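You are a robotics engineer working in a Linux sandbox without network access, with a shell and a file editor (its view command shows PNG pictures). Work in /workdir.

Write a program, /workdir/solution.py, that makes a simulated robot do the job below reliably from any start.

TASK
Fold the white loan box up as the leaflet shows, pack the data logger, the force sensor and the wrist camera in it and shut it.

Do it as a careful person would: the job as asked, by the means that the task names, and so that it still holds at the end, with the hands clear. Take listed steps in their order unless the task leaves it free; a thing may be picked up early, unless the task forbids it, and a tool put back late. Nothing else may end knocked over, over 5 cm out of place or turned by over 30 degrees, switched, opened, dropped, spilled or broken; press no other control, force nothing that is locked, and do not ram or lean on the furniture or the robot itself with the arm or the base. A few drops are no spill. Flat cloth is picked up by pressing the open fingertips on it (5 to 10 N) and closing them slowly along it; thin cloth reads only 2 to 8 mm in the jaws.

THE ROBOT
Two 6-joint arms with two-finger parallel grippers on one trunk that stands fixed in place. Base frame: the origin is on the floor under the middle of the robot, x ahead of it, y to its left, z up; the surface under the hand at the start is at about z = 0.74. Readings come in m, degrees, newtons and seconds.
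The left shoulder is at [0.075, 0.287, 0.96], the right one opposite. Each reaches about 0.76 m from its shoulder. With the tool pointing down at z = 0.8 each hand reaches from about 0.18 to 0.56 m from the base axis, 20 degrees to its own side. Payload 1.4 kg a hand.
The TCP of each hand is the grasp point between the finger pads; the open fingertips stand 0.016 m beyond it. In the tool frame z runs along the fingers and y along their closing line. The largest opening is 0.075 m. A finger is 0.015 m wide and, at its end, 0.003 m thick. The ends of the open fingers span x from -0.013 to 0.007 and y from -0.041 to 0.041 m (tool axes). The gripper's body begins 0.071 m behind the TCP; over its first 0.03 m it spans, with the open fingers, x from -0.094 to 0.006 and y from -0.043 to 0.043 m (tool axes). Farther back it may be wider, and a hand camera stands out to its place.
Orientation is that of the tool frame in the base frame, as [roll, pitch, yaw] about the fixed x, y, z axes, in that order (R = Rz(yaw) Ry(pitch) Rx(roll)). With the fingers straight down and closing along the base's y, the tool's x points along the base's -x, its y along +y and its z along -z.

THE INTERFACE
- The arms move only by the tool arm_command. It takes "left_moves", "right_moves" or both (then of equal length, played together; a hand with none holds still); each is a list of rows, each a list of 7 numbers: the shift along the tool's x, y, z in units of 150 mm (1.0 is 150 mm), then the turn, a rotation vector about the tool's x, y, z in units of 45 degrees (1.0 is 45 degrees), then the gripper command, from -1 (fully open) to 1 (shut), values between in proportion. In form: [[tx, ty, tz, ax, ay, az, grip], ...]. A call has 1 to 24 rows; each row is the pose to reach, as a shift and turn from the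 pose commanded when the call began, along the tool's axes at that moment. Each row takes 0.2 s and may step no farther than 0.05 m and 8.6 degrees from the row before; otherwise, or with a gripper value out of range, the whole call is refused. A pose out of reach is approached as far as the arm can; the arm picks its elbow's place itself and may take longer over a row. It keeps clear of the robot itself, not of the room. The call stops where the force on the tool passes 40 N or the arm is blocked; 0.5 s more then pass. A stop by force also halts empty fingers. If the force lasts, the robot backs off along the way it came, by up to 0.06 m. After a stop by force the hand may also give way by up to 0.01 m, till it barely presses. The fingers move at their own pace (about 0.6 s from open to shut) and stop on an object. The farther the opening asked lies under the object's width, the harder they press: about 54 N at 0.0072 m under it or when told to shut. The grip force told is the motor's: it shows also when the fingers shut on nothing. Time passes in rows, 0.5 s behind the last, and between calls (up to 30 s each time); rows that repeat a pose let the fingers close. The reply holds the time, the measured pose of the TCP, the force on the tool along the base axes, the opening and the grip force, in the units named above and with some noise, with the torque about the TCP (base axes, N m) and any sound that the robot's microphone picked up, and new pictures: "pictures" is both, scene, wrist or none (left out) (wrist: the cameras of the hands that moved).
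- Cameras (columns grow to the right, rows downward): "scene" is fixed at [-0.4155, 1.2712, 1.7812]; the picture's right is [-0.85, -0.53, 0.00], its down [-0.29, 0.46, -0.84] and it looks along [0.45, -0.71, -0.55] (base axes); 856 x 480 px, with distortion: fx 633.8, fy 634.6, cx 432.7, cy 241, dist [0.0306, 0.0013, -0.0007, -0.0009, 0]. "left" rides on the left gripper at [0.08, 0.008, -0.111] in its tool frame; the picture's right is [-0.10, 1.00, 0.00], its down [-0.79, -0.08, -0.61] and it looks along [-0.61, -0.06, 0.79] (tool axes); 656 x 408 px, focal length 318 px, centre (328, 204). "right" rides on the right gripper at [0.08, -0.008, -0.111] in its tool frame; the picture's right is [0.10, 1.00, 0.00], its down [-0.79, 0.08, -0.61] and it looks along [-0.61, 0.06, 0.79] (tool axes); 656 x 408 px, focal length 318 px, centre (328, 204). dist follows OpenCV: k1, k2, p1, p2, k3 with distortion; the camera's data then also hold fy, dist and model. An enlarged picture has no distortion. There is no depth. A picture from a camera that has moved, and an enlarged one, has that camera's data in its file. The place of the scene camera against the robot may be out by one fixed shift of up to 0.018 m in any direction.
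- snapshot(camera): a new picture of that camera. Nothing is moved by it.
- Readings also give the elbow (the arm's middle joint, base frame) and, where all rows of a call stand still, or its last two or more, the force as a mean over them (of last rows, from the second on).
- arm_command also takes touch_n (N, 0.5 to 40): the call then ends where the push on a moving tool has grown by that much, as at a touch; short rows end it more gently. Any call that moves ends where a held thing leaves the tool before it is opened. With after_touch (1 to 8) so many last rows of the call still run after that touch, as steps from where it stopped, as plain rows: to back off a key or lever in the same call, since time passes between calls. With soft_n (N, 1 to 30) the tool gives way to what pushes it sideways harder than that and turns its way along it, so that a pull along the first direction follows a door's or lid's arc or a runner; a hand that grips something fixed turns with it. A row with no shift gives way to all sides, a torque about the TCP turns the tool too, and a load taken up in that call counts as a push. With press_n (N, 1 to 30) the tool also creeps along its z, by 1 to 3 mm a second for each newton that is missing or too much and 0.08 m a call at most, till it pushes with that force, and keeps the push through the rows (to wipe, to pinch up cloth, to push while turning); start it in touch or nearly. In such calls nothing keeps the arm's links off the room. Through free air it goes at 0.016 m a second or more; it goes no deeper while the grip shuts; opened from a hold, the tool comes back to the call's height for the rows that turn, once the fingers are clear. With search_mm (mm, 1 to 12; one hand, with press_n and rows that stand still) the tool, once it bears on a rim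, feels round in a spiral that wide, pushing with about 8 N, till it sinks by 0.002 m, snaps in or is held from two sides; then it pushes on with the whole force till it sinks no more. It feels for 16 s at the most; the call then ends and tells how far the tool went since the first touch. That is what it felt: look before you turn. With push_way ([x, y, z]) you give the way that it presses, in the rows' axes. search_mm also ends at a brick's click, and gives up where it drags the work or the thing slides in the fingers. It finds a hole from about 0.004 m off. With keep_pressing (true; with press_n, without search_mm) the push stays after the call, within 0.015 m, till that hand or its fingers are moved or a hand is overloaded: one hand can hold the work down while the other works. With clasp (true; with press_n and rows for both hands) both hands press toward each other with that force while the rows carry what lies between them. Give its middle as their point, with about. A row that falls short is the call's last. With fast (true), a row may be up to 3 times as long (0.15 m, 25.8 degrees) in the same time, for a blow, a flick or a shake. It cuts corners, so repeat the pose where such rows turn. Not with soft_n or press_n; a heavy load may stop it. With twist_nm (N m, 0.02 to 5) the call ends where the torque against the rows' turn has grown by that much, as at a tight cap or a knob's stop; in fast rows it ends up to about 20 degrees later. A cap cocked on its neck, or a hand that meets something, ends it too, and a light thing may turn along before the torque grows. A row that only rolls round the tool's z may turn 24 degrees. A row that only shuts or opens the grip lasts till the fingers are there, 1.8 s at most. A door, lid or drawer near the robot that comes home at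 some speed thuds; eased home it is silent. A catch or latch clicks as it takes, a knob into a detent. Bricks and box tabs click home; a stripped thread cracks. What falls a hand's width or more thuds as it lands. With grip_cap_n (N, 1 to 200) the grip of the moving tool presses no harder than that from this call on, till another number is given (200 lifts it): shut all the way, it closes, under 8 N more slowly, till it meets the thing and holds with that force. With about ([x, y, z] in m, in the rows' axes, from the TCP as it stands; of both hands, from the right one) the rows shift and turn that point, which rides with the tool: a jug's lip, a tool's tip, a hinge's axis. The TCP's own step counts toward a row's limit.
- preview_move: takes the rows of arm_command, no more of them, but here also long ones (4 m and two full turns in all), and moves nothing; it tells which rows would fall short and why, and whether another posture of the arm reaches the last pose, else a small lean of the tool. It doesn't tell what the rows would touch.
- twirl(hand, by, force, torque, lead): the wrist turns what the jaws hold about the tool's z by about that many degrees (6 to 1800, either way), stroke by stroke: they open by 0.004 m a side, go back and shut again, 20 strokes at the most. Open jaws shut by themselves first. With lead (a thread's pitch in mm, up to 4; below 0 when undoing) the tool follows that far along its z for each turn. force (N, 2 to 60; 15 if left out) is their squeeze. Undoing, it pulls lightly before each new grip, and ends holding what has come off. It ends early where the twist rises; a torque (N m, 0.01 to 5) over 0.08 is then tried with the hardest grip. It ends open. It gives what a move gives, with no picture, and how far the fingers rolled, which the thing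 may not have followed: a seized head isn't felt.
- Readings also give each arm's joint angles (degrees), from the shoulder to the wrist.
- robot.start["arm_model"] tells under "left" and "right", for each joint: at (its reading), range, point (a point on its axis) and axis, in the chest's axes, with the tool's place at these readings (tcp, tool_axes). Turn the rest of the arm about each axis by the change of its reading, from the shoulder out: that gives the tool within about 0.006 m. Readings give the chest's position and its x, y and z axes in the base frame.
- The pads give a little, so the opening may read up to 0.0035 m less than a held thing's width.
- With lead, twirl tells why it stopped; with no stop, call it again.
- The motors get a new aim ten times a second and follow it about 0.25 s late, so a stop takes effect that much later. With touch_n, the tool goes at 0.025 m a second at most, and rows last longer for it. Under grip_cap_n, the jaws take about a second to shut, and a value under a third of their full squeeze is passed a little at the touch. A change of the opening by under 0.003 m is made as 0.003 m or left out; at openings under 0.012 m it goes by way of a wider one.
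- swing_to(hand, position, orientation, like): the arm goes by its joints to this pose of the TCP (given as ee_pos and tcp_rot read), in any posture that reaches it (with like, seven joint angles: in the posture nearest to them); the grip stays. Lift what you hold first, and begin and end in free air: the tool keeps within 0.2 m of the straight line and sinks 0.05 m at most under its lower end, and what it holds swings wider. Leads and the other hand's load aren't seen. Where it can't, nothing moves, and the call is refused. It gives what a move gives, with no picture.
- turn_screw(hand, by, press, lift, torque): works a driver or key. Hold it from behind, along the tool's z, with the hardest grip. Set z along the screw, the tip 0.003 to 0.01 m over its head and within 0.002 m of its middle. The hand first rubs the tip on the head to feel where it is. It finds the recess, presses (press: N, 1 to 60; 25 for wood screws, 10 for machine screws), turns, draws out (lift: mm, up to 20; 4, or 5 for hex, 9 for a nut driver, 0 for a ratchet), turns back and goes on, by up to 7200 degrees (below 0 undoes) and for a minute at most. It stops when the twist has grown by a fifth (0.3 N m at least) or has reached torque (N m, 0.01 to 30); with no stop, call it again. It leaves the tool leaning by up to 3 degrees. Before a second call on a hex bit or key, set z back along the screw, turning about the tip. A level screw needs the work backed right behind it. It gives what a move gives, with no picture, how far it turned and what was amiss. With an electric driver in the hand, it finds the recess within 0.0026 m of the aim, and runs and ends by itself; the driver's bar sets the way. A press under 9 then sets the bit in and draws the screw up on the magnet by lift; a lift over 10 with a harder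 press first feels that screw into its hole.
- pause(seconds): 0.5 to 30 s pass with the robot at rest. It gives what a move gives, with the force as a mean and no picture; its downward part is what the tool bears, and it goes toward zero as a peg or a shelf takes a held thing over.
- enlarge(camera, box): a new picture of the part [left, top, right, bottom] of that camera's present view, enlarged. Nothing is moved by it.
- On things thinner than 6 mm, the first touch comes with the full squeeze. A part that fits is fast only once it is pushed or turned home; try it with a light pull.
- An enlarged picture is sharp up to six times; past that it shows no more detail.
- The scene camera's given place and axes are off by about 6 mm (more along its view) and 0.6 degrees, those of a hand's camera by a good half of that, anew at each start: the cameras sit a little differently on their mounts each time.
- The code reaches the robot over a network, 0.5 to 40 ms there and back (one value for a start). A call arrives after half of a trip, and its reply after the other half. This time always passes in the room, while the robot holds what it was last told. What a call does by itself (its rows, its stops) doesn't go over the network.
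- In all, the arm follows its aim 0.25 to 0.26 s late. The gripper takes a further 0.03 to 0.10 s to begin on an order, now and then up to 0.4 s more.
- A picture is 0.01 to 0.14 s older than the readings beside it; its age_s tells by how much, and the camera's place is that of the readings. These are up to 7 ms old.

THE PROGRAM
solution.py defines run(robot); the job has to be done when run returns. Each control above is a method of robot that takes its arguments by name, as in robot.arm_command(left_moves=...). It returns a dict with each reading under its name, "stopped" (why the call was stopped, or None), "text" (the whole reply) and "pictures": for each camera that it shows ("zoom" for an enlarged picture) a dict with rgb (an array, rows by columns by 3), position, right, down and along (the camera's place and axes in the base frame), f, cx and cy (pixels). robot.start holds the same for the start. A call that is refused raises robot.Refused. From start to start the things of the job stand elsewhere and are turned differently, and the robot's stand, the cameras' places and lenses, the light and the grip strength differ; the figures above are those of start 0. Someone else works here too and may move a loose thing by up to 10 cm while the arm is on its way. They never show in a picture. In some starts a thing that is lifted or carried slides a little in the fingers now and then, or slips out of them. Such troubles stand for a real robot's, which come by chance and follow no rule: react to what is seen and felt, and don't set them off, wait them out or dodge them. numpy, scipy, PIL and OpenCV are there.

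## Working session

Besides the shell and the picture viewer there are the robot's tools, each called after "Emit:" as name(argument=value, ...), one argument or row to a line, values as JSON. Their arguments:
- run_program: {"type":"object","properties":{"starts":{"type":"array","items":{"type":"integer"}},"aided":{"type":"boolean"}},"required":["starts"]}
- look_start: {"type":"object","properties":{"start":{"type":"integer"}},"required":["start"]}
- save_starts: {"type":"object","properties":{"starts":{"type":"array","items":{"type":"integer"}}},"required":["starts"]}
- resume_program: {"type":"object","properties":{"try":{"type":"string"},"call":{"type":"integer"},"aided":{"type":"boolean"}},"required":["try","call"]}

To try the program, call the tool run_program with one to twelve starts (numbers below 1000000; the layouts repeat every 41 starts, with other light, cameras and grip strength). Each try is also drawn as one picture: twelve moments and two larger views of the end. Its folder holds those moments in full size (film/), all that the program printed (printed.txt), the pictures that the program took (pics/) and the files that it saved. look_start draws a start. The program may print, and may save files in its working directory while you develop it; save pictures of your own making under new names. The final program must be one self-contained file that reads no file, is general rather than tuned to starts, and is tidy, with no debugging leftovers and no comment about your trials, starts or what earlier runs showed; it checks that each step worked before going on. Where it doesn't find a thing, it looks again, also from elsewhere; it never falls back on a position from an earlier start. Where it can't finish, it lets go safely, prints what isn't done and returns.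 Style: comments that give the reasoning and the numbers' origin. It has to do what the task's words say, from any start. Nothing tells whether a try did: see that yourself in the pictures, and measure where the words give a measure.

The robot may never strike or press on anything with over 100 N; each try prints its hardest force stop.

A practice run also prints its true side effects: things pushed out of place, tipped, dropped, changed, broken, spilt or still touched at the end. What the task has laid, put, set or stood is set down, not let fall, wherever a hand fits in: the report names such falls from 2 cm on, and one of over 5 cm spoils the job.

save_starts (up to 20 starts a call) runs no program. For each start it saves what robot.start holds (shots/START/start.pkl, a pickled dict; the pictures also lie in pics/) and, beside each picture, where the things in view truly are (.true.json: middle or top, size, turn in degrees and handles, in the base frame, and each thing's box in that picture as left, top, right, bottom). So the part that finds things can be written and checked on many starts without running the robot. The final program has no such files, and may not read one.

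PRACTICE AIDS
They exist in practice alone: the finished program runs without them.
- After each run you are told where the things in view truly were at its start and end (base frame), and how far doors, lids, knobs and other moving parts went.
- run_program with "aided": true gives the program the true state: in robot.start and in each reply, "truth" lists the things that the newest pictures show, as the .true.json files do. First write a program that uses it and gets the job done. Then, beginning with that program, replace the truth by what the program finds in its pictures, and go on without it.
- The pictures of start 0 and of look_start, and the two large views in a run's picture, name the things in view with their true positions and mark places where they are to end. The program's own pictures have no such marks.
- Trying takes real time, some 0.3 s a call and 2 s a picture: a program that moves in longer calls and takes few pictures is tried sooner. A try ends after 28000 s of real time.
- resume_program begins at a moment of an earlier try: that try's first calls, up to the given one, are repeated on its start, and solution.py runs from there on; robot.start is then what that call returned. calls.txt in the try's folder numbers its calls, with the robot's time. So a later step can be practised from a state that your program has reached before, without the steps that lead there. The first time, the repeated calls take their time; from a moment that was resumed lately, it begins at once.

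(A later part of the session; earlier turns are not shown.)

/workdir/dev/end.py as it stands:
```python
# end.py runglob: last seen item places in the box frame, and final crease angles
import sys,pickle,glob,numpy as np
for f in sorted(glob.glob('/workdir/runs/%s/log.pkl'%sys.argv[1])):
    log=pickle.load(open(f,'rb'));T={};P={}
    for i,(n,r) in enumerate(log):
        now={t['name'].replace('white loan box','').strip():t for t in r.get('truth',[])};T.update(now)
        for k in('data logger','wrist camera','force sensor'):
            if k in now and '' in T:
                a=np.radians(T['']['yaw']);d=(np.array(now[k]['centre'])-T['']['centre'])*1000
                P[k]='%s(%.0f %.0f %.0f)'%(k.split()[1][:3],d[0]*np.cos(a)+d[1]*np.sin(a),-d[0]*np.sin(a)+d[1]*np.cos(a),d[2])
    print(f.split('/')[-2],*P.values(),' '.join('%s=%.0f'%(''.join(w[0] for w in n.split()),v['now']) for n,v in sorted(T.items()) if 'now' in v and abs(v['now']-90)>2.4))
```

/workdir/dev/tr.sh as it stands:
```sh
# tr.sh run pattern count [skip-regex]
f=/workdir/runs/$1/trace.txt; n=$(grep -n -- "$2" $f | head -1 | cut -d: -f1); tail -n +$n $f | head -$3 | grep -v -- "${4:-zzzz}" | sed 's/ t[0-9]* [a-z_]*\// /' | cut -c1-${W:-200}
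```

Emit:
run_program(
  starts=[171,180,183,168,192,208,240,205,206,207],
  aided=true,
)

```text
start 171: the program ran to its end; ended at 1013 s after 521 calls; force stops 0; side effects: none; picture: runs/077_start171/film.png
truly, at the start (base frame, m): white loan box middle [0.417, 0.23, 0.741], turned 22.0 degrees; data logger middle [0.548, -0.026, 0.75], turned -18.0 degrees; white loan box inside top [0.416, 0.231, 0.743], turned 22.0 degrees; force sensor middle [0.464, -0.225, 0.75], turned -74.0 degrees; wrist camera middle [0.409, -0.051, 0.75], turned 137.0 degrees; white loan box left side middle [0.314, 0.188, 0.741], turned to 0.0 degrees (shut 90.0, open 0.0); white loan box left front ear middle [0.355, 0.088, 0.741], turned to -0.0 degrees (shut 90.0, open 0.0); white loan box left back ear middle [0.274, 0.286, 0.741], turned to 0.0 degrees (shut 90.0, open 0.0); white loan box front wall middle [0.457, 0.131, 0.741], turned to -0.0 degrees (shut 90.0, open 0.0); white loan box wall top middle [0.468, 0.105, 0.741], turned to -0.0 degrees (shut 90.0, open 0.0); white loan box back wall middle [0.377, 0.328, 0.741], turned to -0.0 degrees (shut 90.0, open 0.0); white loan box inner wall middle [0.478, 0.08, 0.741], turned to -0.0 degrees (shut 90.0, open 0.0); white loan box left lid wing middle [0.244, 0.387, 0.741], turned to 0.0 degrees (shut 90.0, open 0.0); white loan box right side middle [0.52, 0.272, 0.741], turned to -0.0 degrees (shut 90.0, open 0.0); white loan box lid middle [0.339, 0.422, 0.741], turned to -0.0 degrees (shut 90.0, open 0.0); white loan box right front ear middle [0.56, 0.172, 0.741], turned to -0.0 degrees (shut 90.0, open 0.0)
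truly, at the end (base frame, m): white loan box wall top middle [0.384, -0.061, 0.791], turned to 85.2 degrees (shut 90.0, open 0.0); white loan box front wall middle [0.384, -0.065, 0.766], turned to 89.4 degrees (shut 90.0, open 0.0); white loan box inner wall middle [0.384, -0.057, 0.767], turned to 94.0 degrees (shut 90.0, open 0.0); white loan box back wall middle [0.381, 0.1, 0.766], turned to 87.6 degrees (shut 90.0, open 0.0); white loan box left side middle [0.296, 0.016, 0.766], turned to 89.6 degrees (shut 90.0, open 0.0); white loan box lid middle [0.382, 0.024, 0.787], turned to 94.9 degrees (shut 90.0, open 0.0); white loan box left lid wing middle [0.3, 0.02, 0.768], turned to 87.9 degrees (shut 90.0, open 0.0); white loan box right side middle [0.469, 0.019, 0.766], turned to 89.7 degrees (shut 90.0, open 0.0)
truly, parts that move: white loan box left side turns from 90 (shut) to 0 (open) degrees: 0 at the start, 0 to 138.6 on the way, 89.6 at the end; white loan box left front ear turns from 90 (shut) to 0 (open) degrees: -0 at the start, -5.8 to 149.4 on the way, 89.6 at the end; white loan box left back ear turns from 90 (shut) to 0 (open) degrees: 0 at the start, -6 to 149.4 on the way, 89.7 at the end; white loan box front wall turns from 90 (shut) to 0 (open) degrees: -0 at the start, -2.8 to 90.6 on the way, 89.4 at the end; white loan box wall top turns from 90 (shut) to 0 (open) degrees: -0 at the start, -0.1 to 97.6 on the way, 85.2 at the end; white loan box back wall turns from 90 (shut) to 0 (open) degrees: -0 at the start, -5.6 to 90.5 on the way, 87.6 at the end; white loan box inner wall turns from 90 (shut) to 0 (open) degrees: -0 at the start, -0 to 109.6 on the way, 94 at the end; white loan box left lid wing turns from 90 (shut) to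 0 (open) degrees: 0 at the start, 0 to 147.4 on the way, 87.9 at the end
The box is folded, packed and shut.

start 180: the program ran to its end; ended at 1055 s after 551 calls; force stops 0; side effects: none; picture: runs/077_start180/film.png
truly, at the start (base frame, m): white loan box middle [0.334, 0.103, 0.741], turned 10.0 degrees; data logger middle [0.529, -0.105, 0.75], turned -102.0 degrees; white loan box inside top [0.333, 0.105, 0.743], turned 10.0 degrees; force sensor middle [0.498, -0.236, 0.75], turned 10.0 degrees; wrist camera middle [0.345, -0.191, 0.75], turned 170.0 degrees; white loan box left side middle [0.224, 0.084, 0.741], turned to 0.0 degrees (shut 90.0, open 0.0); white loan box front wall middle [0.352, -0.002, 0.741], turned to -0.0 degrees (shut 90.0, open 0.0); white loan box inner wall middle [0.362, -0.056, 0.741], turned to 0.0 degrees (shut 90.0, open 0.0); white loan box back wall middle [0.315, 0.208, 0.741], turned to -0.0 degrees (shut 90.0, open 0.0); white loan box wall top middle [0.357, -0.029, 0.741], turned to -0.0 degrees (shut 90.0, open 0.0); white loan box left front ear middle [0.243, -0.022, 0.741], turned to -0.0 degrees (shut 90.0, open 0.0); white loan box right side middle [0.443, 0.123, 0.741], turned to 0.0 degrees (shut 90.0, open 0.0); white loan box left back ear middle [0.206, 0.188, 0.741], turned to 0.0 degrees (shut 90.0, open 0.0); white loan box right front ear middle [0.462, 0.017, 0.741], turned to -0.0 degrees (shut 90.0, open 0.0); white loan box right back ear middle [0.424, 0.227, 0.741], turned to 0.0 degrees (shut 90.0, open 0.0); white loan box lid middle [0.297, 0.307, 0.741], turned to 0.0 degrees (shut 90.0, open 0.0)
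truly, at the end (base frame, m): white loan box wall top middle [0.373, -0.052, 0.791], turned to 87.5 degrees (shut 90.0, open 0.0); white loan box front wall middle [0.373, -0.056, 0.766], turned to 89.4 degrees (shut 90.0, open 0.0); white loan box inner wall middle [0.373, -0.049, 0.767], turned to 91.6 degrees (shut 90.0, open 0.0); white loan box back wall middle [0.365, 0.108, 0.766], turned to 88.4 degrees (shut 90.0, open 0.0); white loan box left side middle [0.283, 0.022, 0.766], turned to 89.6 degrees (shut 90.0, open 0.0); white loan box left lid wing middle [0.287, 0.026, 0.768], turned to 87.9 degrees (shut 90.0, open 0.0); white loan box lid middle [0.369, 0.032, 0.787], turned to 94.0 degrees (shut 90.0, open 0.0); white loan box right side middle [0.456, 0.03, 0.766], turned to 89.6 degrees (shut 90.0, open 0.0); leaflet middle [0.644, 0.225, 0.873], turned -101.0 degrees
truly, parts that move: white loan box left side turns from 90 (shut) to 0 (open) degrees: 0 at the start, 0 to 139 on the way, 89.6 at the end; white loan box front wall turns from 90 (shut) to 0 (open) degrees: -0 at the start, -5 to 90.7 on the way, 89.4 at the end; white loan box inner wall turns from 90 (shut) to 0 (open) degrees: 0 at the start, 0 to 110.4 on the way, 91.6 at the end; white loan box back wall turns from 90 (shut) to 0 (open) degrees: -0 at the start, -4 to 90.5 on the way, 88.4 at the end; white loan box wall top turns from 90 (shut) to 0 (open) degrees: -0 at the start, -0 to 97.4 on the way, 87.5 at the end; white loan box left front ear turns from 90 (shut) to 0 (open) degrees: -0 at the start, -6.5 to 149.8 on the way, 89.6 at the end; white loan box right side turns from 90 (shut) to 0 (open) degrees: 0 at the start, 0 to 138.6 on the way, 89.6 at the end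; white loan box left back ear turns from 90 (shut) to 0 (open) degrees: 0 at the start, -6.7 to 149.2 on the way, 90.3 at the end
The box is folded, packed and shut.

start 183: the program ran to its end; ended at 1147 s after 599 calls; force stops 0; side effects: none; picture: runs/077_start183/film.png
truly, at the start (base frame, m): white loan box middle [0.392, 0.133, 0.741], turned 162.0 degrees; data logger middle [0.295, -0.381, 0.75], turned 129.0 degrees; white loan box inside top [0.391, 0.131, 0.743], turned 162.0 degrees; force sensor middle [0.412, -0.36, 0.75], turned 136.0 degrees; wrist camera middle [0.245, -0.225, 0.75], turned 30.0 degrees; white loan box right back ear middle [0.253, 0.067, 0.741], turned to 0.0 degrees (shut 90.0, open 0.0); white loan box right lid wing middle [0.229, -0.035, 0.741], turned to 0.0 degrees (shut 90.0, open 0.0); white loan box back wall middle [0.358, 0.032, 0.741], turned to -0.0 degrees (shut 90.0, open 0.0); white loan box lid middle [0.326, -0.064, 0.741], turned to 0.0 degrees (shut 90.0, open 0.0); white loan box right side middle [0.286, 0.168, 0.741], turned to 0.0 degrees (shut 90.0, open 0.0); white loan box lid flap middle [0.296, -0.156, 0.741], turned to 0.0 degrees (shut 90.0, open 0.0); white loan box left lid wing middle [0.421, -0.099, 0.741], turned to 0.0 degrees (shut 90.0, open 0.0); white loan box left back ear middle [0.464, -0.003, 0.741], turned to 0.0 degrees (shut 90.0, open 0.0); white loan box left side middle [0.497, 0.098, 0.741], turned to 0.0 degrees (shut 90.0, open 0.0); white loan box right front ear middle [0.32, 0.27, 0.741], turned to -0.0 degrees (shut 90.0, open 0.0); white loan box front wall middle [0.425, 0.233, 0.741], turned to -0.0 degrees (shut 90.0, open 0.0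)
truly, at the end (base frame, m): white loan box wall top middle [0.372, -0.065, 0.791], turned to 84.9 degrees (shut 90.0, open 0.0); white loan box front wall middle [0.372, -0.068, 0.766], turned to 89.4 degrees (shut 90.0, open 0.0); white loan box inner wall middle [0.372, -0.061, 0.767], turned to 94.2 degrees (shut 90.0, open 0.0); white loan box lid middle [0.372, 0.019, 0.788], turned to 92.3 degrees (shut 90.0, open 0.0); white loan box back wall middle [0.371, 0.096, 0.766], turned to 89.6 degrees (shut 90.0, open 0.0); white loan box left side middle [0.285, 0.013, 0.766], turned to 89.5 degrees (shut 90.0, open 0.0); white loan box left lid wing middle [0.289, 0.016, 0.769], turned to 87.8 degrees (shut 90.0, open 0.0); white loan box right side middle [0.459, 0.014, 0.766], turned to 89.5 degrees (shut 90.0, open 0.0); leaflet middle [0.708, 0.133, 0.873], turned -94.0 degrees
truly, parts that move: white loan box right back ear turns from 90 (shut) to 0 (open) degrees: 0 at the start, -9.2 to 148.1 on the way, 92.3 at the end; white loan box right lid wing turns from 90 (shut) to 0 (open) degrees: 0 at the start, 0 to 145.2 on the way, 87.8 at the end; white loan box back wall turns from 90 (shut) to 0 (open) degrees: -0 at the start, -5.8 to 90.5 on the way, 89.6 at the end; white loan box lid turns from 90 (shut) to 0 (open) degrees: 0 at the start, -2 to 92.3 on the way, 92.3 at the end; white loan box right side turns from 90 (shut) to 0 (open) degrees: 0 at the start, 0 to 140.4 on the way, 89.5 at the end; white loan box lid flap turns from 90 (shut) to 0 (open) degrees: 0 at the start, 0 to 101.9 on the way, 87.8 at the end; white loan box left lid wing turns from 90 (shut) to 0 (open) degrees: 0 at the start, 0 to 147.8 on the way, 87.8 at the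 end; white loan box left back ear turns from 90 (shut) to 0 (open) degrees: 0 at the start, -5.9 to 149 on the way, 92.3 at the end
Could not fold the sides: the far side has stayed flat
The box is folded, packed and shut.

start 168: the program ran to its end; ended at 1076 s after 555 calls; force stops 0; side effects: none; picture: runs/077_start168/film.png
truly, at the start (base frame, m): white loan box middle [0.369, 0.035, 0.741], turned 4.0 degrees; data logger middle [0.492, -0.329, 0.75], turned -32.0 degrees; white loan box inside top [0.369, 0.036, 0.743], turned 4.0 degrees; force sensor middle [0.393, -0.226, 0.75], turned -33.0 degrees; wrist camera middle [0.626, -0.217, 0.75], turned 170.0 degrees; white loan box left side middle [0.258, 0.028, 0.741], turned to 0.0 degrees (shut 90.0, open 0.0); white loan box left back ear middle [0.252, 0.133, 0.741], turned to 0.0 degrees (shut 90.0, open 0.0); white loan box left front ear middle [0.265, -0.079, 0.741], turned to -0.0 degrees (shut 90.0, open 0.0); white loan box back wall middle [0.362, 0.141, 0.741], turned to -0.0 degrees (shut 90.0, open 0.0); white loan box front wall middle [0.376, -0.071, 0.741], turned to -0.0 degrees (shut 90.0, open 0.0); white loan box wall top middle [0.377, -0.099, 0.741], turned to -0.0 degrees (shut 90.0, open 0.0); white loan box inner wall middle [0.379, -0.127, 0.741], turned to 0.0 degrees (shut 90.0, open 0.0); white loan box left lid wing middle [0.255, 0.238, 0.741], turned to 0.0 degrees (shut 90.0, open 0.0); white loan box right side middle [0.48, 0.042, 0.741], turned to 0.0 degrees (shut 90.0, open 0.0); white loan box lid middle [0.356, 0.242, 0.741], turned to 0.0 degrees (shut 90.0, open 0.0); white loan box right back ear middle [0.473, 0.147,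 0.741], turned to 0.0 degrees (shut 90.0, open 0.0)
truly, at the end (base frame, m): white loan box wall top middle [0.382, -0.058, 0.791], turned to 86.0 degrees (shut 90.0, open 0.0); white loan box front wall middle [0.382, -0.062, 0.766], turned to 89.4 degrees (shut 90.0, open 0.0); white loan box inner wall middle [0.382, -0.054, 0.767], turned to 93.1 degrees (shut 90.0, open 0.0); white loan box back wall middle [0.377, 0.103, 0.766], turned to 88.3 degrees (shut 90.0, open 0.0); white loan box lid middle [0.38, 0.027, 0.788], turned to 93.5 degrees (shut 90.0, open 0.0); white loan box left side middle [0.293, 0.018, 0.766], turned to 89.5 degrees (shut 90.0, open 0.0); white loan box left lid wing middle [0.297, 0.022, 0.769], turned to 87.8 degrees (shut 90.0, open 0.0); white loan box right side middle [0.467, 0.023, 0.766], turned to 89.5 degrees (shut 90.0, open 0.0)
truly, parts that move: white loan box left side turns from 90 (shut) to 0 (open) degrees: 0 at the start, 0 to 140.5 on the way, 89.5 at the end; white loan box left back ear turns from 90 (shut) to 0 (open) degrees: 0 at the start, -9.3 to 149.2 on the way, 90.5 at the end; white loan box left front ear turns from 90 (shut) to 0 (open) degrees: -0 at the start, -9 to 149.2 on the way, 89.6 at the end; white loan box back wall turns from 90 (shut) to 0 (open) degrees: -0 at the start, -3 to 90.5 on the way, 88.3 at the end; white loan box front wall turns from 90 (shut) to 0 (open) degrees: -0 at the start, -3.5 to 90.6 on the way, 89.4 at the end; white loan box wall top turns from 90 (shut) to 0 (open) degrees: -0 at the start, -0 to 97.3 on the way, 86 at the end; white loan box inner wall turns from 90 (shut) to 0 (open) degrees: 0 at the start, 0 to 110.1 on the way, 93.1 at the end; white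 loan box left lid wing turns from 90 (shut) to 0 (open) degrees: 0 at the start, 0 to 147.3 on the way, 87.8 at the end
Could not make room: stopped in row 7 (right hand): the held thing left the tool; the commanded pose is now the measured one
Could not fold the sides: the far side has stayed flat
The box is folded, packed and shut.

start 192: the program ran to its end; ended at 1076 s after 557 calls; force stops 0; side effects: none; picture: runs/077_start192/film.png
truly, at the start (base frame, m): white loan box middle [0.519, 0.081, 0.741], turned 6.0 degrees; data logger middle [0.543, -0.216, 0.75], turned -112.0 degrees; white loan box inside top [0.519, 0.083, 0.743], turned 6.0 degrees; force sensor middle [0.746, -0.304, 0.75], turned 38.0 degrees; wrist camera middle [0.467, -0.217, 0.75], turned -79.0 degrees; white loan box left side middle [0.408, 0.07, 0.741], turned to 0.0 degrees (shut 90.0, open 0.0); white loan box left back ear middle [0.398, 0.175, 0.741], turned to 0.0 degrees (shut 90.0, open 0.0); white loan box left front ear middle [0.419, -0.037, 0.741], turned to -0.0 degrees (shut 90.0, open 0.0); white loan box left lid wing middle [0.397, 0.28, 0.741], turned to 0.0 degrees (shut 90.0, open 0.0); white loan box back wall middle [0.508, 0.187, 0.741], turned to -0.0 degrees (shut 90.0, open 0.0); white loan box front wall middle [0.53, -0.025, 0.741], turned to -0.0 degrees (shut 90.0, open 0.0); white loan box lid middle [0.498, 0.287, 0.741], turned to 0.0 degrees (shut 90.0, open 0.0); white loan box wall top middle [0.532, -0.052, 0.741], turned to -0.0 degrees (shut 90.0, open 0.0); white loan box inner wall middle [0.535, -0.08, 0.741], turned to 0.0 degrees (shut 90.0, open 0.0); white loan box right side middle [0.629, 0.092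, 0.741], turned to 0.0 degrees (shut 90.0, open 0.0); white loan box right back ear middle [0.619, 0.198, 0.741], turned to 0.0 degrees (shut 90.0, open 0.0)
truly, at the end (base frame, m): white loan box wall top middle [0.418, -0.065, 0.791], turned to 87.6 degrees (shut 90.0, open 0.0); white loan box front wall middle [0.418, -0.069, 0.766], turned to 89.4 degrees (shut 90.0, open 0.0); white loan box inner wall middle [0.418, -0.061, 0.767], turned to 91.6 degrees (shut 90.0, open 0.0); white loan box left side middle [0.33, 0.012, 0.766], turned to 89.6 degrees (shut 90.0, open 0.0); white loan box left lid wing middle [0.335, 0.017, 0.768], turned to 89.1 degrees (shut 90.0, open 0.0); white loan box back wall middle [0.416, 0.096, 0.766], turned to 87.6 degrees (shut 90.0, open 0.0); white loan box lid middle [0.417, 0.02, 0.787], turned to 94.8 degrees (shut 90.0, open 0.0); white loan box right side middle [0.504, 0.014, 0.766], turned to 89.6 degrees (shut 90.0, open 0.0)
truly, parts that move: white loan box left side turns from 90 (shut) to 0 (open) degrees: 0 at the start, -0.3 to 138.5 on the way, 89.6 at the end; white loan box left back ear turns from 90 (shut) to 0 (open) degrees: 0 at the start, -5.9 to 150.4 on the way, 89.7 at the end; white loan box left front ear turns from 90 (shut) to 0 (open) degrees: -0 at the start, -5.8 to 150.3 on the way, 89.6 at the end; white loan box left lid wing turns from 90 (shut) to 0 (open) degrees: 0 at the start, 0 to 154.1 on the way, 89.1 at the end; white loan box back wall turns from 90 (shut) to 0 (open) degrees: -0 at the start, -5.2 to 90.5 on the way, 87.6 at the end; white loan box front wall turns from 90 (shut) to 0 (open) degrees: -0 at the start, -4.4 to 90.6 on the way, 89.4 at the end; white loan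 box lid turns from 90 (shut) to 0 (open) degrees: 0 at the start, -0.7 to 94.8 on the way, 94.8 at the end; white loan box wall top turns from 90 (shut) to 0 (open) degrees: -0 at the start, -0 to 96.1 on the way, 87.6 at the end
The box is folded, packed and shut.

start 208: the program ran to its end; ended at 1103 s after 592 calls; force stops 0; side effects: none; picture: runs/077_start208/film.png
truly, at the start (base frame, m): white loan box middle [0.526, 0.044, 0.741], turned 28.0 degrees; data logger middle [0.763, -0.241, 0.75], turned -121.0 degrees; white loan box inside top [0.525, 0.045, 0.743], turned 28.0 degrees; force sensor middle [0.64, -0.189, 0.75], turned -62.0 degrees; wrist camera middle [0.544, -0.261, 0.75], turned 53.0 degrees; white loan box left back ear middle [0.378, 0.085, 0.741], turned to 0.0 degrees (shut 90.0, open 0.0); white loan box left lid wing middle [0.338, 0.182, 0.741], turned to 0.0 degrees (shut 90.0, open 0.0); white loan box left side middle [0.428, -0.009, 0.741], turned to 0.0 degrees (shut 90.0, open 0.0); white loan box back wall middle [0.476, 0.137, 0.741], turned to -0.0 degrees (shut 90.0, open 0.0); white loan box lid middle [0.428, 0.227, 0.741], turned to 0.0 degrees (shut 90.0, open 0.0); white loan box lid flap middle [0.383, 0.312, 0.741], turned to 0.0 degrees (shut 90.0, open 0.0); white loan box left front ear middle [0.478, -0.103, 0.741], turned to -0.0 degrees (shut 90.0, open 0.0); white loan box right back ear middle [0.574, 0.189, 0.741], turned to 0.0 degrees (shut 90.0, open 0.0); white loan box right lid wing middle [0.516, 0.277, 0.741], turned to 0.0 degrees (shut 90.0, open 0.0); white loan box front wall middle [0.576, -0.05, 0.741], turned to -0.0 degrees (shut 90.0, open 0.0); white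 loan box right side middle [0.624, 0.096, 0.741], turned to 0.0 degrees (shut 90.0, open 0.0)
truly, at the end (base frame, m): white loan box wall top middle [0.424, -0.053, 0.791], turned to 86.9 degrees (shut 90.0, open 0.0); white loan box front wall middle [0.424, -0.057, 0.766], turned to 89.4 degrees (shut 90.0, open 0.0); white loan box inner wall middle [0.424, -0.05, 0.767], turned to 92.3 degrees (shut 90.0, open 0.0); white loan box left side middle [0.335, 0.023, 0.766], turned to 89.6 degrees (shut 90.0, open 0.0); white loan box left lid wing middle [0.34, 0.028, 0.768], turned to 88.9 degrees (shut 90.0, open 0.0); white loan box back wall middle [0.42, 0.108, 0.766], turned to 87.6 degrees (shut 90.0, open 0.0); white loan box lid middle [0.422, 0.032, 0.787], turned to 94.9 degrees (shut 90.0, open 0.0); white loan box right side middle [0.509, 0.027, 0.766], turned to 89.9 degrees (shut 90.0, open 0.0)
truly, parts that move: white loan box left back ear turns from 90 (shut) to 0 (open) degrees: 0 at the start, -5.9 to 149.8 on the way, 89.6 at the end; white loan box left lid wing turns from 90 (shut) to 0 (open) degrees: 0 at the start, 0 to 156.4 on the way, 88.9 at the end; white loan box left side turns from 90 (shut) to 0 (open) degrees: 0 at the start, -0.2 to 138.5 on the way, 89.6 at the end; white loan box back wall turns from 90 (shut) to 0 (open) degrees: -0 at the start, -2.3 to 90.5 on the way, 87.6 at the end; white loan box lid turns from 90 (shut) to 0 (open) degrees: 0 at the start, -2.7 to 94.9 on the way, 94.9 at the end; white loan box lid flap turns from 90 (shut) to 0 (open) degrees: 0 at the start, 0 to 102.3 on the way, 84.8 at the end; white loan box left front ear turns from 90 (shut) to 0 (open) degrees: -0 at the start, -5.7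 to 150 on the way, 89.6 at the end; white loan box right back ear turns from 90 (shut) to 0 (open) degrees: 0 at the start, -8.2 to 148.3 on the way, 89.4 at the end
Could not pack the instruments: stopped in row 7 (right hand): the held thing left the tool; the commanded pose is now the measured one
Could not pack the instruments: stopped in row 7 (right hand): the held thing left the tool; the commanded pose is now the measured one
The box is folded, packed and shut.

start 240: the program ran to its end; ended at 1989 s after 967 calls; force stops 0; side effects: none; picture: runs/077_start240/film.png
truly, at the start (base frame, m): white loan box middle [0.365, 0.119, 0.741], turned 22.0 degrees; data logger middle [0.526, -0.301, 0.75], turned 16.0 degrees; white loan box inside top [0.365, 0.12, 0.743], turned 22.0 degrees; force sensor middle [0.364, -0.276, 0.75], turned 100.0 degrees; wrist camera middle [0.257, -0.261, 0.75], turned 109.0 degrees; white loan box left side middle [0.263, 0.077, 0.741], turned to 0.0 degrees (shut 90.0, open 0.0); white loan box left front ear middle [0.303, -0.023, 0.741], turned to -0.0 degrees (shut 90.0, open 0.0); white loan box front wall middle [0.406, 0.02, 0.741], turned to -0.0 degrees (shut 90.0, open 0.0); white loan box left back ear middle [0.223, 0.175, 0.741], turned to 0.0 degrees (shut 90.0, open 0.0); white loan box wall top middle [0.416, -0.006, 0.741], turned to -0.0 degrees (shut 90.0, open 0.0); white loan box inner wall middle [0.426, -0.031, 0.741], turned to -0.0 degrees (shut 90.0, open 0.0); white loan box back wall middle [0.325, 0.217, 0.741], turned to -0.0 degrees (shut 90.0, open 0.0); white loan box right side middle [0.468, 0.16, 0.741], turned to -0.0 degrees (shut 90.0, open 0.0);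 white loan box right front ear middle [0.509, 0.061, 0.741], turned to -0.0 degrees (shut 90.0, open 0.0); white loan box left lid wing middle [0.193, 0.275, 0.741], turned to 0.0 degrees (shut 90.0, open 0.0); white loan box right back ear middle [0.428, 0.258, 0.741], turned to 0.0 degrees (shut 90.0, open 0.0)
truly, at the end (base frame, m): white loan box middle [0.366, -0.08, 0.741], turned 6.0 degrees; data logger middle [0.33, -0.032, 0.753], turned 7.0 degrees; white loan box inside top [0.366, -0.078, 0.743], turned 6.0 degrees; force sensor middle [0.393, -0.021, 0.753], turned 117.0 degrees; wrist camera middle [0.32, -0.077, 0.753], turned -173.0 degrees; white loan box lid flap middle [0.347, 0.117, 0.903], turned to 58.7 degrees (shut 90.0, open 0.0); white loan box wall top middle [0.374, -0.158, 0.79], turned to 92.6 degrees (shut 90.0, open 0.0); white loan box inner wall middle [0.373, -0.155, 0.766], turned to 86.6 degrees (shut 90.0, open 0.0); white loan box front wall middle [0.374, -0.162, 0.766], turned to 89.4 degrees (shut 90.0, open 0.0); white loan box right side middle [0.453, -0.072, 0.766], turned to 89.6 degrees (shut 90.0, open 0.0); white loan box left side middle [0.28, -0.089, 0.766], turned to 89.6 degrees (shut 90.0, open 0.0); white loan box lid middle [0.35, 0.088, 0.819], turned to 44.5 degrees (shut 90.0, open 0.0); white loan box right back ear middle [0.417, 0.006, 0.766], turned to 84.2 degrees (shut 90.0, open 0.0); white loan box left back ear middle [0.3, -0.007, 0.766], turned to 88.7 degrees (shut 90.0, open 0.0); white loan box right lid wing middle [0.437, 0.082, 0.832], turned to 76.6 degrees (shut 90.0, open 0.0); white loan box back wall middle [0.356, 0.025, 0.748], turned to 14.5 degrees (shut 90.0, open 0.0)
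truly, parts that move: white loan box left side turns from 90 (shut) to 0 (open) degrees: 0 at the start, 0 to 139.2 on the way, 89.6 at the end; white loan box left front ear turns from 90 (shut) to 0 (open) degrees: -0 at the start, -6.7 to 150 on the way, 89.6 at the end; white loan box front wall turns from 90 (shut) to 0 (open) degrees: -0 at the start, -4.1 to 90.7 on the way, 89.4 at the end; white loan box left back ear turns from 90 (shut) to 0 (open) degrees: 0 at the start, -6.8 to 148.7 on the way, 88.7 at the end; white loan box wall top turns from 90 (shut) to 0 (open) degrees: -0 at the start, -0 to 95.6 on the way, 92.6 at the end; white loan box inner wall turns from 90 (shut) to 0 (open) degrees: -0 at the start, -0 to 108.2 on the way, 86.6 at the end; white loan box back wall turns from 90 (shut) to 0 (open) degrees: -0 at the start, -4.8 to 35 on the way, 14.5 at the end; white loan box right side turns from 90 (shut) to 0 (open) degrees: -0 at the start, -0 to 140.7 on the way, 89.6 at the end
Could not fold the sides: the far side has stayed flat
Not done: shut the box

start 205: the program ran to its end; ended at 961 s after 504 calls; force stops 0; side effects: none; picture: runs/077_start205/film.png
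truly, at the start (base frame, m): white loan box middle [0.365, 0.086, 0.741], turned -8.0 degrees; data logger middle [0.431, -0.354, 0.75], turned 45.0 degrees; white loan box inside top [0.365, 0.087, 0.743], turned -8.0 degrees; force sensor middle [0.475, -0.188, 0.75], turned -117.0 degrees; wrist camera middle [0.233, -0.109, 0.75], turned 72.0 degrees; white loan box left side middle [0.255, 0.102, 0.741], turned to 0.0 degrees (shut 90.0, open 0.0); white loan box front wall middle [0.35, -0.019, 0.741], turned to -0.0 degrees (shut 90.0, open 0.0); white loan box back wall middle [0.38, 0.191, 0.741], turned to -0.0 degrees (shut 90.0, open 0.0); white loan box left front ear middle [0.24, -0.005, 0.741], turned to -0.0 degrees (shut 90.0, open 0.0); white loan box wall top middle [0.346, -0.047, 0.741], turned to -0.0 degrees (shut 90.0, open 0.0); white loan box left back ear middle [0.271, 0.206, 0.741], turned to 0.0 degrees (shut 90.0, open 0.0); white loan box right side middle [0.475, 0.07, 0.741], turned to 0.0 degrees (shut 90.0, open 0.0); white loan box inner wall middle [0.342, -0.074, 0.741], turned to 0.0 degrees (shut 90.0, open 0.0); white loan box right front ear middle [0.459, -0.037, 0.741], turned to -0.0 degrees (shut 90.0, open 0.0); white loan box right back ear middle [0.49, 0.174, 0.741], turned to 0.0 degrees (shut 90.0, open 0.0); white loan box lid middle [0.395, 0.291, 0.741], turned to 0.0 degrees (shut 90.0, open 0.0)
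truly, at the end (base frame, m): white loan box wall top middle [0.372, -0.058, 0.791], turned to 85.9 degrees (shut 90.0, open 0.0); white loan box front wall middle [0.372, -0.061, 0.766], turned to 89.4 degrees (shut 90.0, open 0.0); white loan box inner wall middle [0.372, -0.054, 0.767], turned to 93.3 degrees (shut 90.0, open 0.0); white loan box left back ear middle [0.312, 0.098, 0.766], turned to 90.4 degrees (shut 90.0, open 0.0); white loan box back wall middle [0.372, 0.103, 0.766], turned to 88.2 degrees (shut 90.0, open 0.0); white loan box lid middle [0.372, 0.027, 0.788], turned to 93.9 degrees (shut 90.0, open 0.0); white loan box left side middle [0.285, 0.02, 0.766], turned to 89.6 degrees (shut 90.0, open 0.0); white loan box left lid wing middle [0.289, 0.024, 0.769], turned to 88.1 degrees (shut 90.0, open 0.0); white loan box right side middle [0.459, 0.021, 0.766], turned to 89.5 degrees (shut 90.0, open 0.0); leaflet middle [0.635, 0.212, 0.873], turned -86.0 degrees
truly, parts that move: white loan box left side turns from 90 (shut) to 0 (open) degrees: 0 at the start, 0 to 138.7 on the way, 89.6 at the end; white loan box front wall turns from 90 (shut) to 0 (open) degrees: -0 at the start, -4.5 to 90.7 on the way, 89.4 at the end; white loan box back wall turns from 90 (shut) to 0 (open) degrees: -0 at the start, -4.9 to 90.5 on the way, 88.2 at the end; white loan box left front ear turns from 90 (shut) to 0 (open) degrees: -0 at the start, -5.9 to 149.4 on the way, 89.6 at the end; white loan box wall top turns from 90 (shut) to 0 (open) degrees: -0 at the start, -0 to 97 on the way, 85.9 at the end; white loan box left back ear turns from 90 (shut) to 0 (open) degrees: 0 at the start, -6.1 to 149.5 on the way, 90.4 at the end; white loan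 box right side turns from 90 (shut) to 0 (open) degrees: 0 at the start, 0 to 139.7 on the way, 89.5 at the end; white loan box inner wall turns from 90 (shut) to 0 (open) degrees: 0 at the start, 0 to 108.3 on the way, 93.3 at the end
The box is folded, packed and shut.

start 206: the program ran to its end; ended at 1003 s after 521 calls; force stops 0; side effects: none; picture: runs/077_start206/film.png
truly, at the start (base frame, m): white loan box middle [0.384, 0.042, 0.741], turned 10.0 degrees; data logger middle [0.271, -0.183, 0.75], turned -36.0 degrees; white loan box inside top [0.384, 0.043, 0.743], turned 10.0 degrees; force sensor middle [0.234, -0.091, 0.75], turned 24.0 degrees; wrist camera middle [0.461, -0.238, 0.75], turned 112.0 degrees; white loan box back wall middle [0.366, 0.146, 0.741], turned to -0.0 degrees (shut 90.0, open 0.0); white loan box left back ear middle [0.257, 0.126, 0.741], turned to 0.0 degrees (shut 90.0, open 0.0); white loan box left side middle [0.275, 0.022, 0.741], turned to 0.0 degrees (shut 90.0, open 0.0); white loan box lid middle [0.348, 0.246, 0.741], turned to 0.0 degrees (shut 90.0, open 0.0); white loan box left lid wing middle [0.249, 0.231, 0.741], turned to 0.0 degrees (shut 90.0, open 0.0); white loan box right back ear middle [0.475, 0.165, 0.741], turned to 0.0 degrees (shut 90.0, open 0.0); white loan box right side middle [0.494, 0.061, 0.741], turned to 0.0 degrees (shut 90.0, open 0.0); white loan box front wall middle [0.403, -0.063, 0.741], turned to -0.0 degrees (shut 90.0, open 0.0); white loan box left front ear middle [0.293, -0.083, 0.741], turned to -0.0 degrees (shut 90.0, open 0.0); white loan box wall top middle [0.407, -0.091, 0.741], turned to -0.0 degrees (shut 90.0, open 0.0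); white loan box right lid wing middle [0.447, 0.266, 0.741], turned to 0.0 degrees (shut 90.0, open 0.0)
truly, at the end (base frame, m): white loan box wall top middle [0.386, -0.057, 0.791], turned to 86.3 degrees (shut 90.0, open 0.0); white loan box front wall middle [0.386, -0.06, 0.766], turned to 89.4 degrees (shut 90.0, open 0.0); white loan box inner wall middle [0.386, -0.053, 0.767], turned to 92.8 degrees (shut 90.0, open 0.0); white loan box left back ear middle [0.325, 0.099, 0.766], turned to 91.0 degrees (shut 90.0, open 0.0); white loan box back wall middle [0.385, 0.104, 0.766], turned to 88.6 degrees (shut 90.0, open 0.0); white loan box lid middle [0.385, 0.028, 0.788], turned to 93.1 degrees (shut 90.0, open 0.0); white loan box left side middle [0.298, 0.021, 0.766], turned to 89.5 degrees (shut 90.0, open 0.0); white loan box left lid wing middle [0.302, 0.025, 0.769], turned to 87.8 degrees (shut 90.0, open 0.0); white loan box right side middle [0.472, 0.023, 0.766], turned to 89.5 degrees (shut 90.0, open 0.0); leaflet middle [0.663, 0.052, 0.873], turned -101.0 degrees
truly, parts that move: white loan box back wall turns from 90 (shut) to 0 (open) degrees: -0 at the start, -4.2 to 90.5 on the way, 88.6 at the end; white loan box left back ear turns from 90 (shut) to 0 (open) degrees: 0 at the start, -6.5 to 149.8 on the way, 91 at the end; white loan box left side turns from 90 (shut) to 0 (open) degrees: 0 at the start, 0 to 138.9 on the way, 89.5 at the end; white loan box lid turns from 90 (shut) to 0 (open) degrees: 0 at the start, -1.9 to 93.1 on the way, 93.1 at the end; white loan box left lid wing turns from 90 (shut) to 0 (open) degrees: 0 at the start, 0 to 147.3 on the way, 87.8 at the end; white loan box right back ear turns from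 90 (shut) to 0 (open) degrees: 0 at the start, -7.5 to 148.3 on the way, 90.3 at the end; white loan box right side turns from 90 (shut) to 0 (open) degrees: 0 at the start, 0 to 139.6 on the way, 89.5 at the end; white loan box front wall turns from 90 (shut) to 0 (open) degrees: -0 at the start, -4.9 to 90.6 on the way, 89.4 at the end
The box is folded, packed and shut.

start 207: the program ran to its end; ended at 1022 s after 533 calls; force stops 0; side effects: none; picture: runs/077_start207/film.png
truly, at the start (base frame, m): white loan box middle [0.373, 0.348, 0.741], turned -12.0 degrees; data logger middle [0.347, 0.073, 0.75], turned 48.0 degrees; white loan box inside top [0.374, 0.349, 0.743], turned -12.0 degrees; force sensor middle [0.468, 0.044, 0.75], turned 91.0 degrees; wrist camera middle [0.472, -0.083, 0.75], turned 159.0 degrees; white loan box left front ear middle [0.242, 0.266, 0.741], turned to -0.0 degrees (shut 90.0, open 0.0); white loan box left side middle [0.265, 0.371, 0.741], turned to 0.0 degrees (shut 90.0, open 0.0); white loan box front wall middle [0.351, 0.244, 0.741], turned to -0.0 degrees (shut 90.0, open 0.0); white loan box wall top middle [0.345, 0.216, 0.741], turned to -0.0 degrees (shut 90.0, open 0.0); white loan box inner wall middle [0.339, 0.19, 0.741], turned to 0.0 degrees (shut 90.0, open 0.0); white loan box left back ear middle [0.287, 0.474, 0.741], turned to 0.0 degrees (shut 90.0, open 0.0); white loan box right front ear middle [0.459, 0.219, 0.741], turned to -0.0 degrees (shut 90.0, open 0.0); white loan box back wall middle [0.396, 0.451, 0.741], turned to -0.0 degrees (shut 90.0, open 0.0); white loan box right side middle [0.482, 0.324, 0.741], turned to 0.0 degrees (shut 90.0, open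 0.0); white loan box right back ear middle [0.504, 0.427, 0.741], turned to 0.0 degrees (shut 90.0, open 0.0); white loan box left lid wing middle [0.32, 0.575, 0.741], turned to 0.0 degrees (shut 90.0, open 0.0)
truly, at the end (base frame, m): white loan box wall top middle [0.379, -0.054, 0.791], turned to 87.2 degrees (shut 90.0, open 0.0); white loan box front wall middle [0.379, -0.058, 0.766], turned to 89.4 degrees (shut 90.0, open 0.0); white loan box inner wall middle [0.378, -0.051, 0.767], turned to 92.0 degrees (shut 90.0, open 0.0); white loan box back wall middle [0.374, 0.106, 0.766], turned to 88.8 degrees (shut 90.0, open 0.0); white loan box left side middle [0.289, 0.022, 0.766], turned to 89.5 degrees (shut 90.0, open 0.0); white loan box lid middle [0.376, 0.03, 0.788], turned to 93.1 degrees (shut 90.0, open 0.0); white loan box left lid wing middle [0.293, 0.025, 0.769], turned to 87.8 degrees (shut 90.0, open 0.0); white loan box right side middle [0.463, 0.027, 0.766], turned to 89.5 degrees (shut 90.0, open 0.0); leaflet middle [0.732, 0.353, 0.873], turned -110.0 degrees
truly, parts that move: white loan box left front ear turns from 90 (shut) to 0 (open) degrees: -0 at the start, -5.9 to 150.4 on the way, 89.6 at the end; white loan box left side turns from 90 (shut) to 0 (open) degrees: 0 at the start, 0 to 138.7 on the way, 89.5 at the end; white loan box front wall turns from 90 (shut) to 0 (open) degrees: -0 at the start, -4.4 to 90.6 on the way, 89.4 at the end; white loan box wall top turns from 90 (shut) to 0 (open) degrees: -0 at the start, -0 to 97 on the way, 87.2 at the end; white loan box inner wall turns from 90 (shut) to 0 (open) degrees: 0 at the start, 0 to 104.4 on the way, 92 at the end; white loan box left back ear turns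 from 90 (shut) to 0 (open) degrees: 0 at the start, -6.1 to 148.7 on the way, 91.3 at the end; white loan box right front ear turns from 90 (shut) to 0 (open) degrees: -0 at the start, -7.8 to 147.8 on the way, 89.6 at the end; white loan box back wall turns from 90 (shut) to 0 (open) degrees: -0 at the start, -4.4 to 90.5 on the way, 88.8 at the end
The box is folded, packed and shut.
```

```bash
cd /workdir; python3 dev/end.py '077_*' | cut -c1-70; f=runs/077_start240/trace.txt; grep "rbe=\|rlw=" $f | head -32 | sed 's/ t[0-9]* [a-z_]*\// /' | cut -c1-170; echo;  W=170 dev/tr.sh 077_start240 "stand_back" 40 'fit\|look_at' | head -24
```

```text
077_start168 log(-31 29 12) cam(-37 -29 12) sen(36 -5 12) iw=93 l=94 l
077_start171 log(-37 29 12) cam(-41 -30 12) sen(37 -8 12) bw=88 iw=94 
077_start180 log(-32 28 12) cam(-40 -29 12) sen(38 -7 12) l=94 lf=86 r
077_start183 log(-36 28 12) cam(-36 -32 12) sen(38 -9 12) iw=94 wt=85
077_start192 log(-36 29 12) cam(-42 -30 12) sen(28 -8 12) bw=88 l=95 l
077_start205 log(-35 28 12) cam(-41 -31 12) sen(32 -6 12) iw=93 l=94 l
077_start206 log(-35 29 12) cam(-36 -32 12) sen(33 -6 12) iw=93 l=93 l
077_start207 log(-38 28 12) cam(-40 -31 12) sen(33 -6 12) l=93 lf=87 r
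077_start208 log(-40 31 12) cam(-42 -28 12) sen(26 -8 12) bw=88 l=95 l
077_start240 log(-31 52 12) cam(-45 8 12) sen(33 56 12) bw=21 iw=87 ll
209 overfold l[57 52 20] e[-3 1 -2] F[-1 2 8] o2.2 |[0 -1 2] -0/0 rbe=-4 rfe=-3 rs=140
210 overfold |[1 -1 2] -0/0 rbe=-10 rfe=-9
211 release l[94 49 35] e[8 -2 0] F[-2 0 1] o2.0 |[11 -7 2] -0/0 rbe=-1 rfe=-1 rs=92
301 grip l[64 118 33] e[-3 1 -2] F[1 0 0] o2.1 |[2 -5 3] -0/1 rbe=29 rs=88
303 fold_ear l[47 49 30] e F[-3 -1 -1] o2.1 |[2 -5 2] -0/0 fw=-1 rbe=124
304 fold_ear l[62 35 30] e[-5 -2 -4] F[-3 -2 0] o2.1 |[2 -5 3] -0/1 fw=-4 rbe=147 wt=3
306 release l[38 74 31] e[-4 0 -3] F[3 0 2] o2.0 |[2 -5 1] -0/0 fw=0 rbe=92
307 release l[37 76 30] e[-5 2 -3] F[2 -1 0] o30.0 |[2 -5 1] -0/0 rbe=88 rs=83
345 grip l[85 50 19] e[-3 2 -3] F[3 0 0] o2.1 |[-1 -5 2] -1/0 rbe=60 rs=89
370 release l[83 52 18] e[-2 3 -2] F[-1 1 0] o40.0 |[-1 -6 2] 1/0 rbe=71
410 grip l[67 221 152] e[-1 0 -1] F[3 0 1] o2.1 |[22 -10 73] 1/53 rlw=35
412 release l[75 226 18] e[-7 4 -6] F[1 3 4] o2.0 r[0 -79 17] e[0 -1 1] F[-4 -2 1] o8.6 |[-1 -4 2] 0/0 rlw=88
415 overfold l[59 226 8] e[-2 1 -2] F[-1 -1 5] o2.1 |[-1 -4 2] 0/0 rlw=145
417 release l[83 226 19] e[8 0 1] F[-2 0 0] o2.0 |[7 -7 2] 0/0 rlw=90
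418 release l[75 226 18] e[-1 0 0] F[-2 0 -1] o30.0 |[2 -7 2] 0/0 rlw=86
420 grip l[75 226 26] e[-1 0 -1] F[0 0 0] o2.0 |[-5 -5 2] 0/0 rlw=88
422 overfold l[51 226 12] e[-3 0 -3] F[-2 1 4] o2.0 |[-6 -4 2] 0/0 rlw=145
424 release l[82 226 26] e[8 0 0] F[-2 -1 1] o2.0 |[4 -6 2] 0/0 rlw=89
425 release l[74 226 26] e[-1 0 0] F[-3 0 0] o40.0 |[0 -6 2] 0/0 rlw=87
458 lift_lid l[15 90 70] e[15 22 2] F[0 18 6] o74.6 r[4 -101 16] e[4 -23 0] F[1 -11 11] o9.1 |[7 -30 1] 0/0 bw=18 iw=94 l=89 rbe=94 wt=86
459 stand_back_wall |[7 -30 1] 0/0 bw=26 l=84 rlw=85
461 stand_back_wall l[3 323 90] e[3 3 -3] F[-1 -1 0] o0.0 |[6 -21 1] -1/0 rbe=88
477 lift_lid l[11 88 72] e[11 20 4] F[0 18 6] o74.7 r[2 -99 15] e[4 -21 0] F[0 -11 10] o9.2 |[7 -28 1] -0/0 bw=22 iw=94 l=86 rbe=95 wt=87
478 stand_back_wall |[7 -28 1] -0/0 bw=31 l=81 rbe=93
480 stand_back_wall l[4 323 91] e[4 3 -1] F[-1 -1 1] o0.0 |[7 -20 1] -0/0 rbe=88
496 lift_lid l[9 86 70] e[9 19 2] F[0 17 7] o74.5 r[4 -100 16] e[4 -22 0] F[0 -10 10] o9.1 |[7 -29 1] 0/0 bw=24 iw=93 l=85 rbe=94 wt=88
497 stand_back_wall |[7 -29 1] 0/0 bw=32 l=80 rbe=92
499 stand_back_wall l[3 323 90] e[3 3 -3] F[-1 -1 2] o0.0 |[6 -20 1] -1/0 rbe=88
515 lift_lid l[10 87 71] e[10 19 3] F[0 17 6] o74.7 r[2 -98 16] e[3 -20 0] F[-1 -10 11] o9.1 |[4 -27 1] 0/0 bw=25 iw=93 l=84 rbe=93 wt=88
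516 stand_back_wall |[4 -27 1] 0/0 bw=33 l=79 rbe=88 rlw=83
534 lift_lid l[10 88 70] e[10 20 2] F[0 15 6] o74.7 r[3 -97 17] e[3 -19 -1] F[1 -8 11] o9.0 |[7 -26 1] -0/0 bw=26 iw=93 l=83 rbe=92 wt=88
535 stand_back_wall |[7 -26 1] -0/0 bw=34 l=78 rbe=88

453 stand_back_wall l[-5 276 15] e F[1 2 -2] o0.0 r[-2 -81 18] e[-1 -3 -4] F[3 2 0] o8.6 |[0 -7 12] 0/7
454 stand_back_wall l[-3 256 14] e[-3 1 -1] F[1 2 -1] o0.0 |[1 -9 11] 0/7
455 stand_back_wall r[1 -80 16] e[1 -2 -1] F[-2 -2 9] o8.6 |[4 -7 2] 0/1 l=5
456 lift_lid l[1 212 116] e[1 0 0] F[0 1 -2] o0.0 r[1 -79 16] e[1 -1 0] F[-3 -3 9] o8.6 |[4 -6 3] 0/1 l=38
457 lift_lid l[-4 113 131] e[-4 -3 1] F[-1 1 0] o10.0 r[1 -78 16] e[1 0 0] F[-2 -4 8] o8.6 |[4 -6 2] 0/1 l=86
458 lift_lid l[15 90 70] e[15 22 2] F[0 18 6] o74.6 r[4 -101 16] e[4 -23 0] F[1 -11 11] o9.1 |[7 -30 1] 0/0 bw=18 iw=94 l=89 rbe=94 wt=86
459 stand_back_wall |[7 -30 1] 0/0 bw=26 l=84 rlw=85
460 stand_back_wall l[4 255 91] e F[0 -1 0] o0.0 r[2 -93 16] e[3 -15 -1] F[0 -3 9] o8.8 |[6 -21 1] -1/0 l=43
461 stand_back_wall l[3 323 90] e[3 3 -3] F[-1 -1 0] o0.0 |[6 -21 1] -1/0 rbe=88
462 release r[0 -86 17] e[1 -8 0] F[0 -2 3] o8.7 |[4 -14 2] -1/0 iw=96
463 release r[0 -83 16] e[1 -5 0] F[-1 -1 1] o39.6 |[4 -14 1] -1/0 wt=84
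469 grip r[-2 -78 17] e[-2 0 -1] F[1 0 1] o39.6 |[3 -6 1] -0/0 bw=8
470 grip r[-1 -78 16] e[-1 0 -2] F[1 1 3] o8.6 |[3 -5 1] -0/0
472 stand_back_wall l[-5 277 15] e F[0 1 -2] o0.0 r[-4 -82 17] e[-3 -4 -4] F[2 1 -2] o8.6 |[0 -7 11] -0/7
473 stand_back_wall l[-5 253 14] e[-5 -2 -1] F[1 1 -2] o0.0 |[0 -7 11] -0/7
474 stand_back_wall r[-1 -76 15] e[1 2 -1] F[-2 -1 9] o8.6 |[5 -3 2] -1/0
475 lift_lid l[0 211 119] e[0 -2 4] F[-1 1 -2] o0.0 r[-1 -76 15] e[1 2 -1] F[-1 -2 8] o8.6 |[5 -3 2] -1/0 l=46
476 lift_lid l[-6 112 131] e[-6 -4 1] F[-1 1 1] o10.0 r[-1 -75 15] e[1 3 -1] F[-2 -3 9] o8.6 |[5 -3 2] -1/0 l=83
477 lift_lid l[11 88 72] e[11 20 4] F[0 18 6] o74.7 r[2 -99 15] e[4 -21 0] F[0 -11 10] o9.2 |[7 -28 1] -0/0 bw=22 iw=94 l=86 rbe=95 wt=87
478 stand_back_wall |[7 -28 1] -0/0 bw=31 l=81 rbe=93
479 stand_back_wall l[4 255 93] e F[0 -1 1] o0.0 r[1 -92 15] e[3 -14 -1] F[0 -5 9] o8.8 |[7 -20 1] -0/0 l=44
480 stand_back_wall l[4 323 91] e[4 3 -1] F[-1 -1 1] o0.0 |[7 -20 1] -0/0 rbe=88
481 release r[-1 -85 16] e[1 -7 0] F[-1 -2 4] o8.7 |[5 -13 1] -0/0 wt=85
482 release r[0 -81 15] e[1 -3 0] F[0 -1 0] o39.6 |[5 -13 1] -0/0
```

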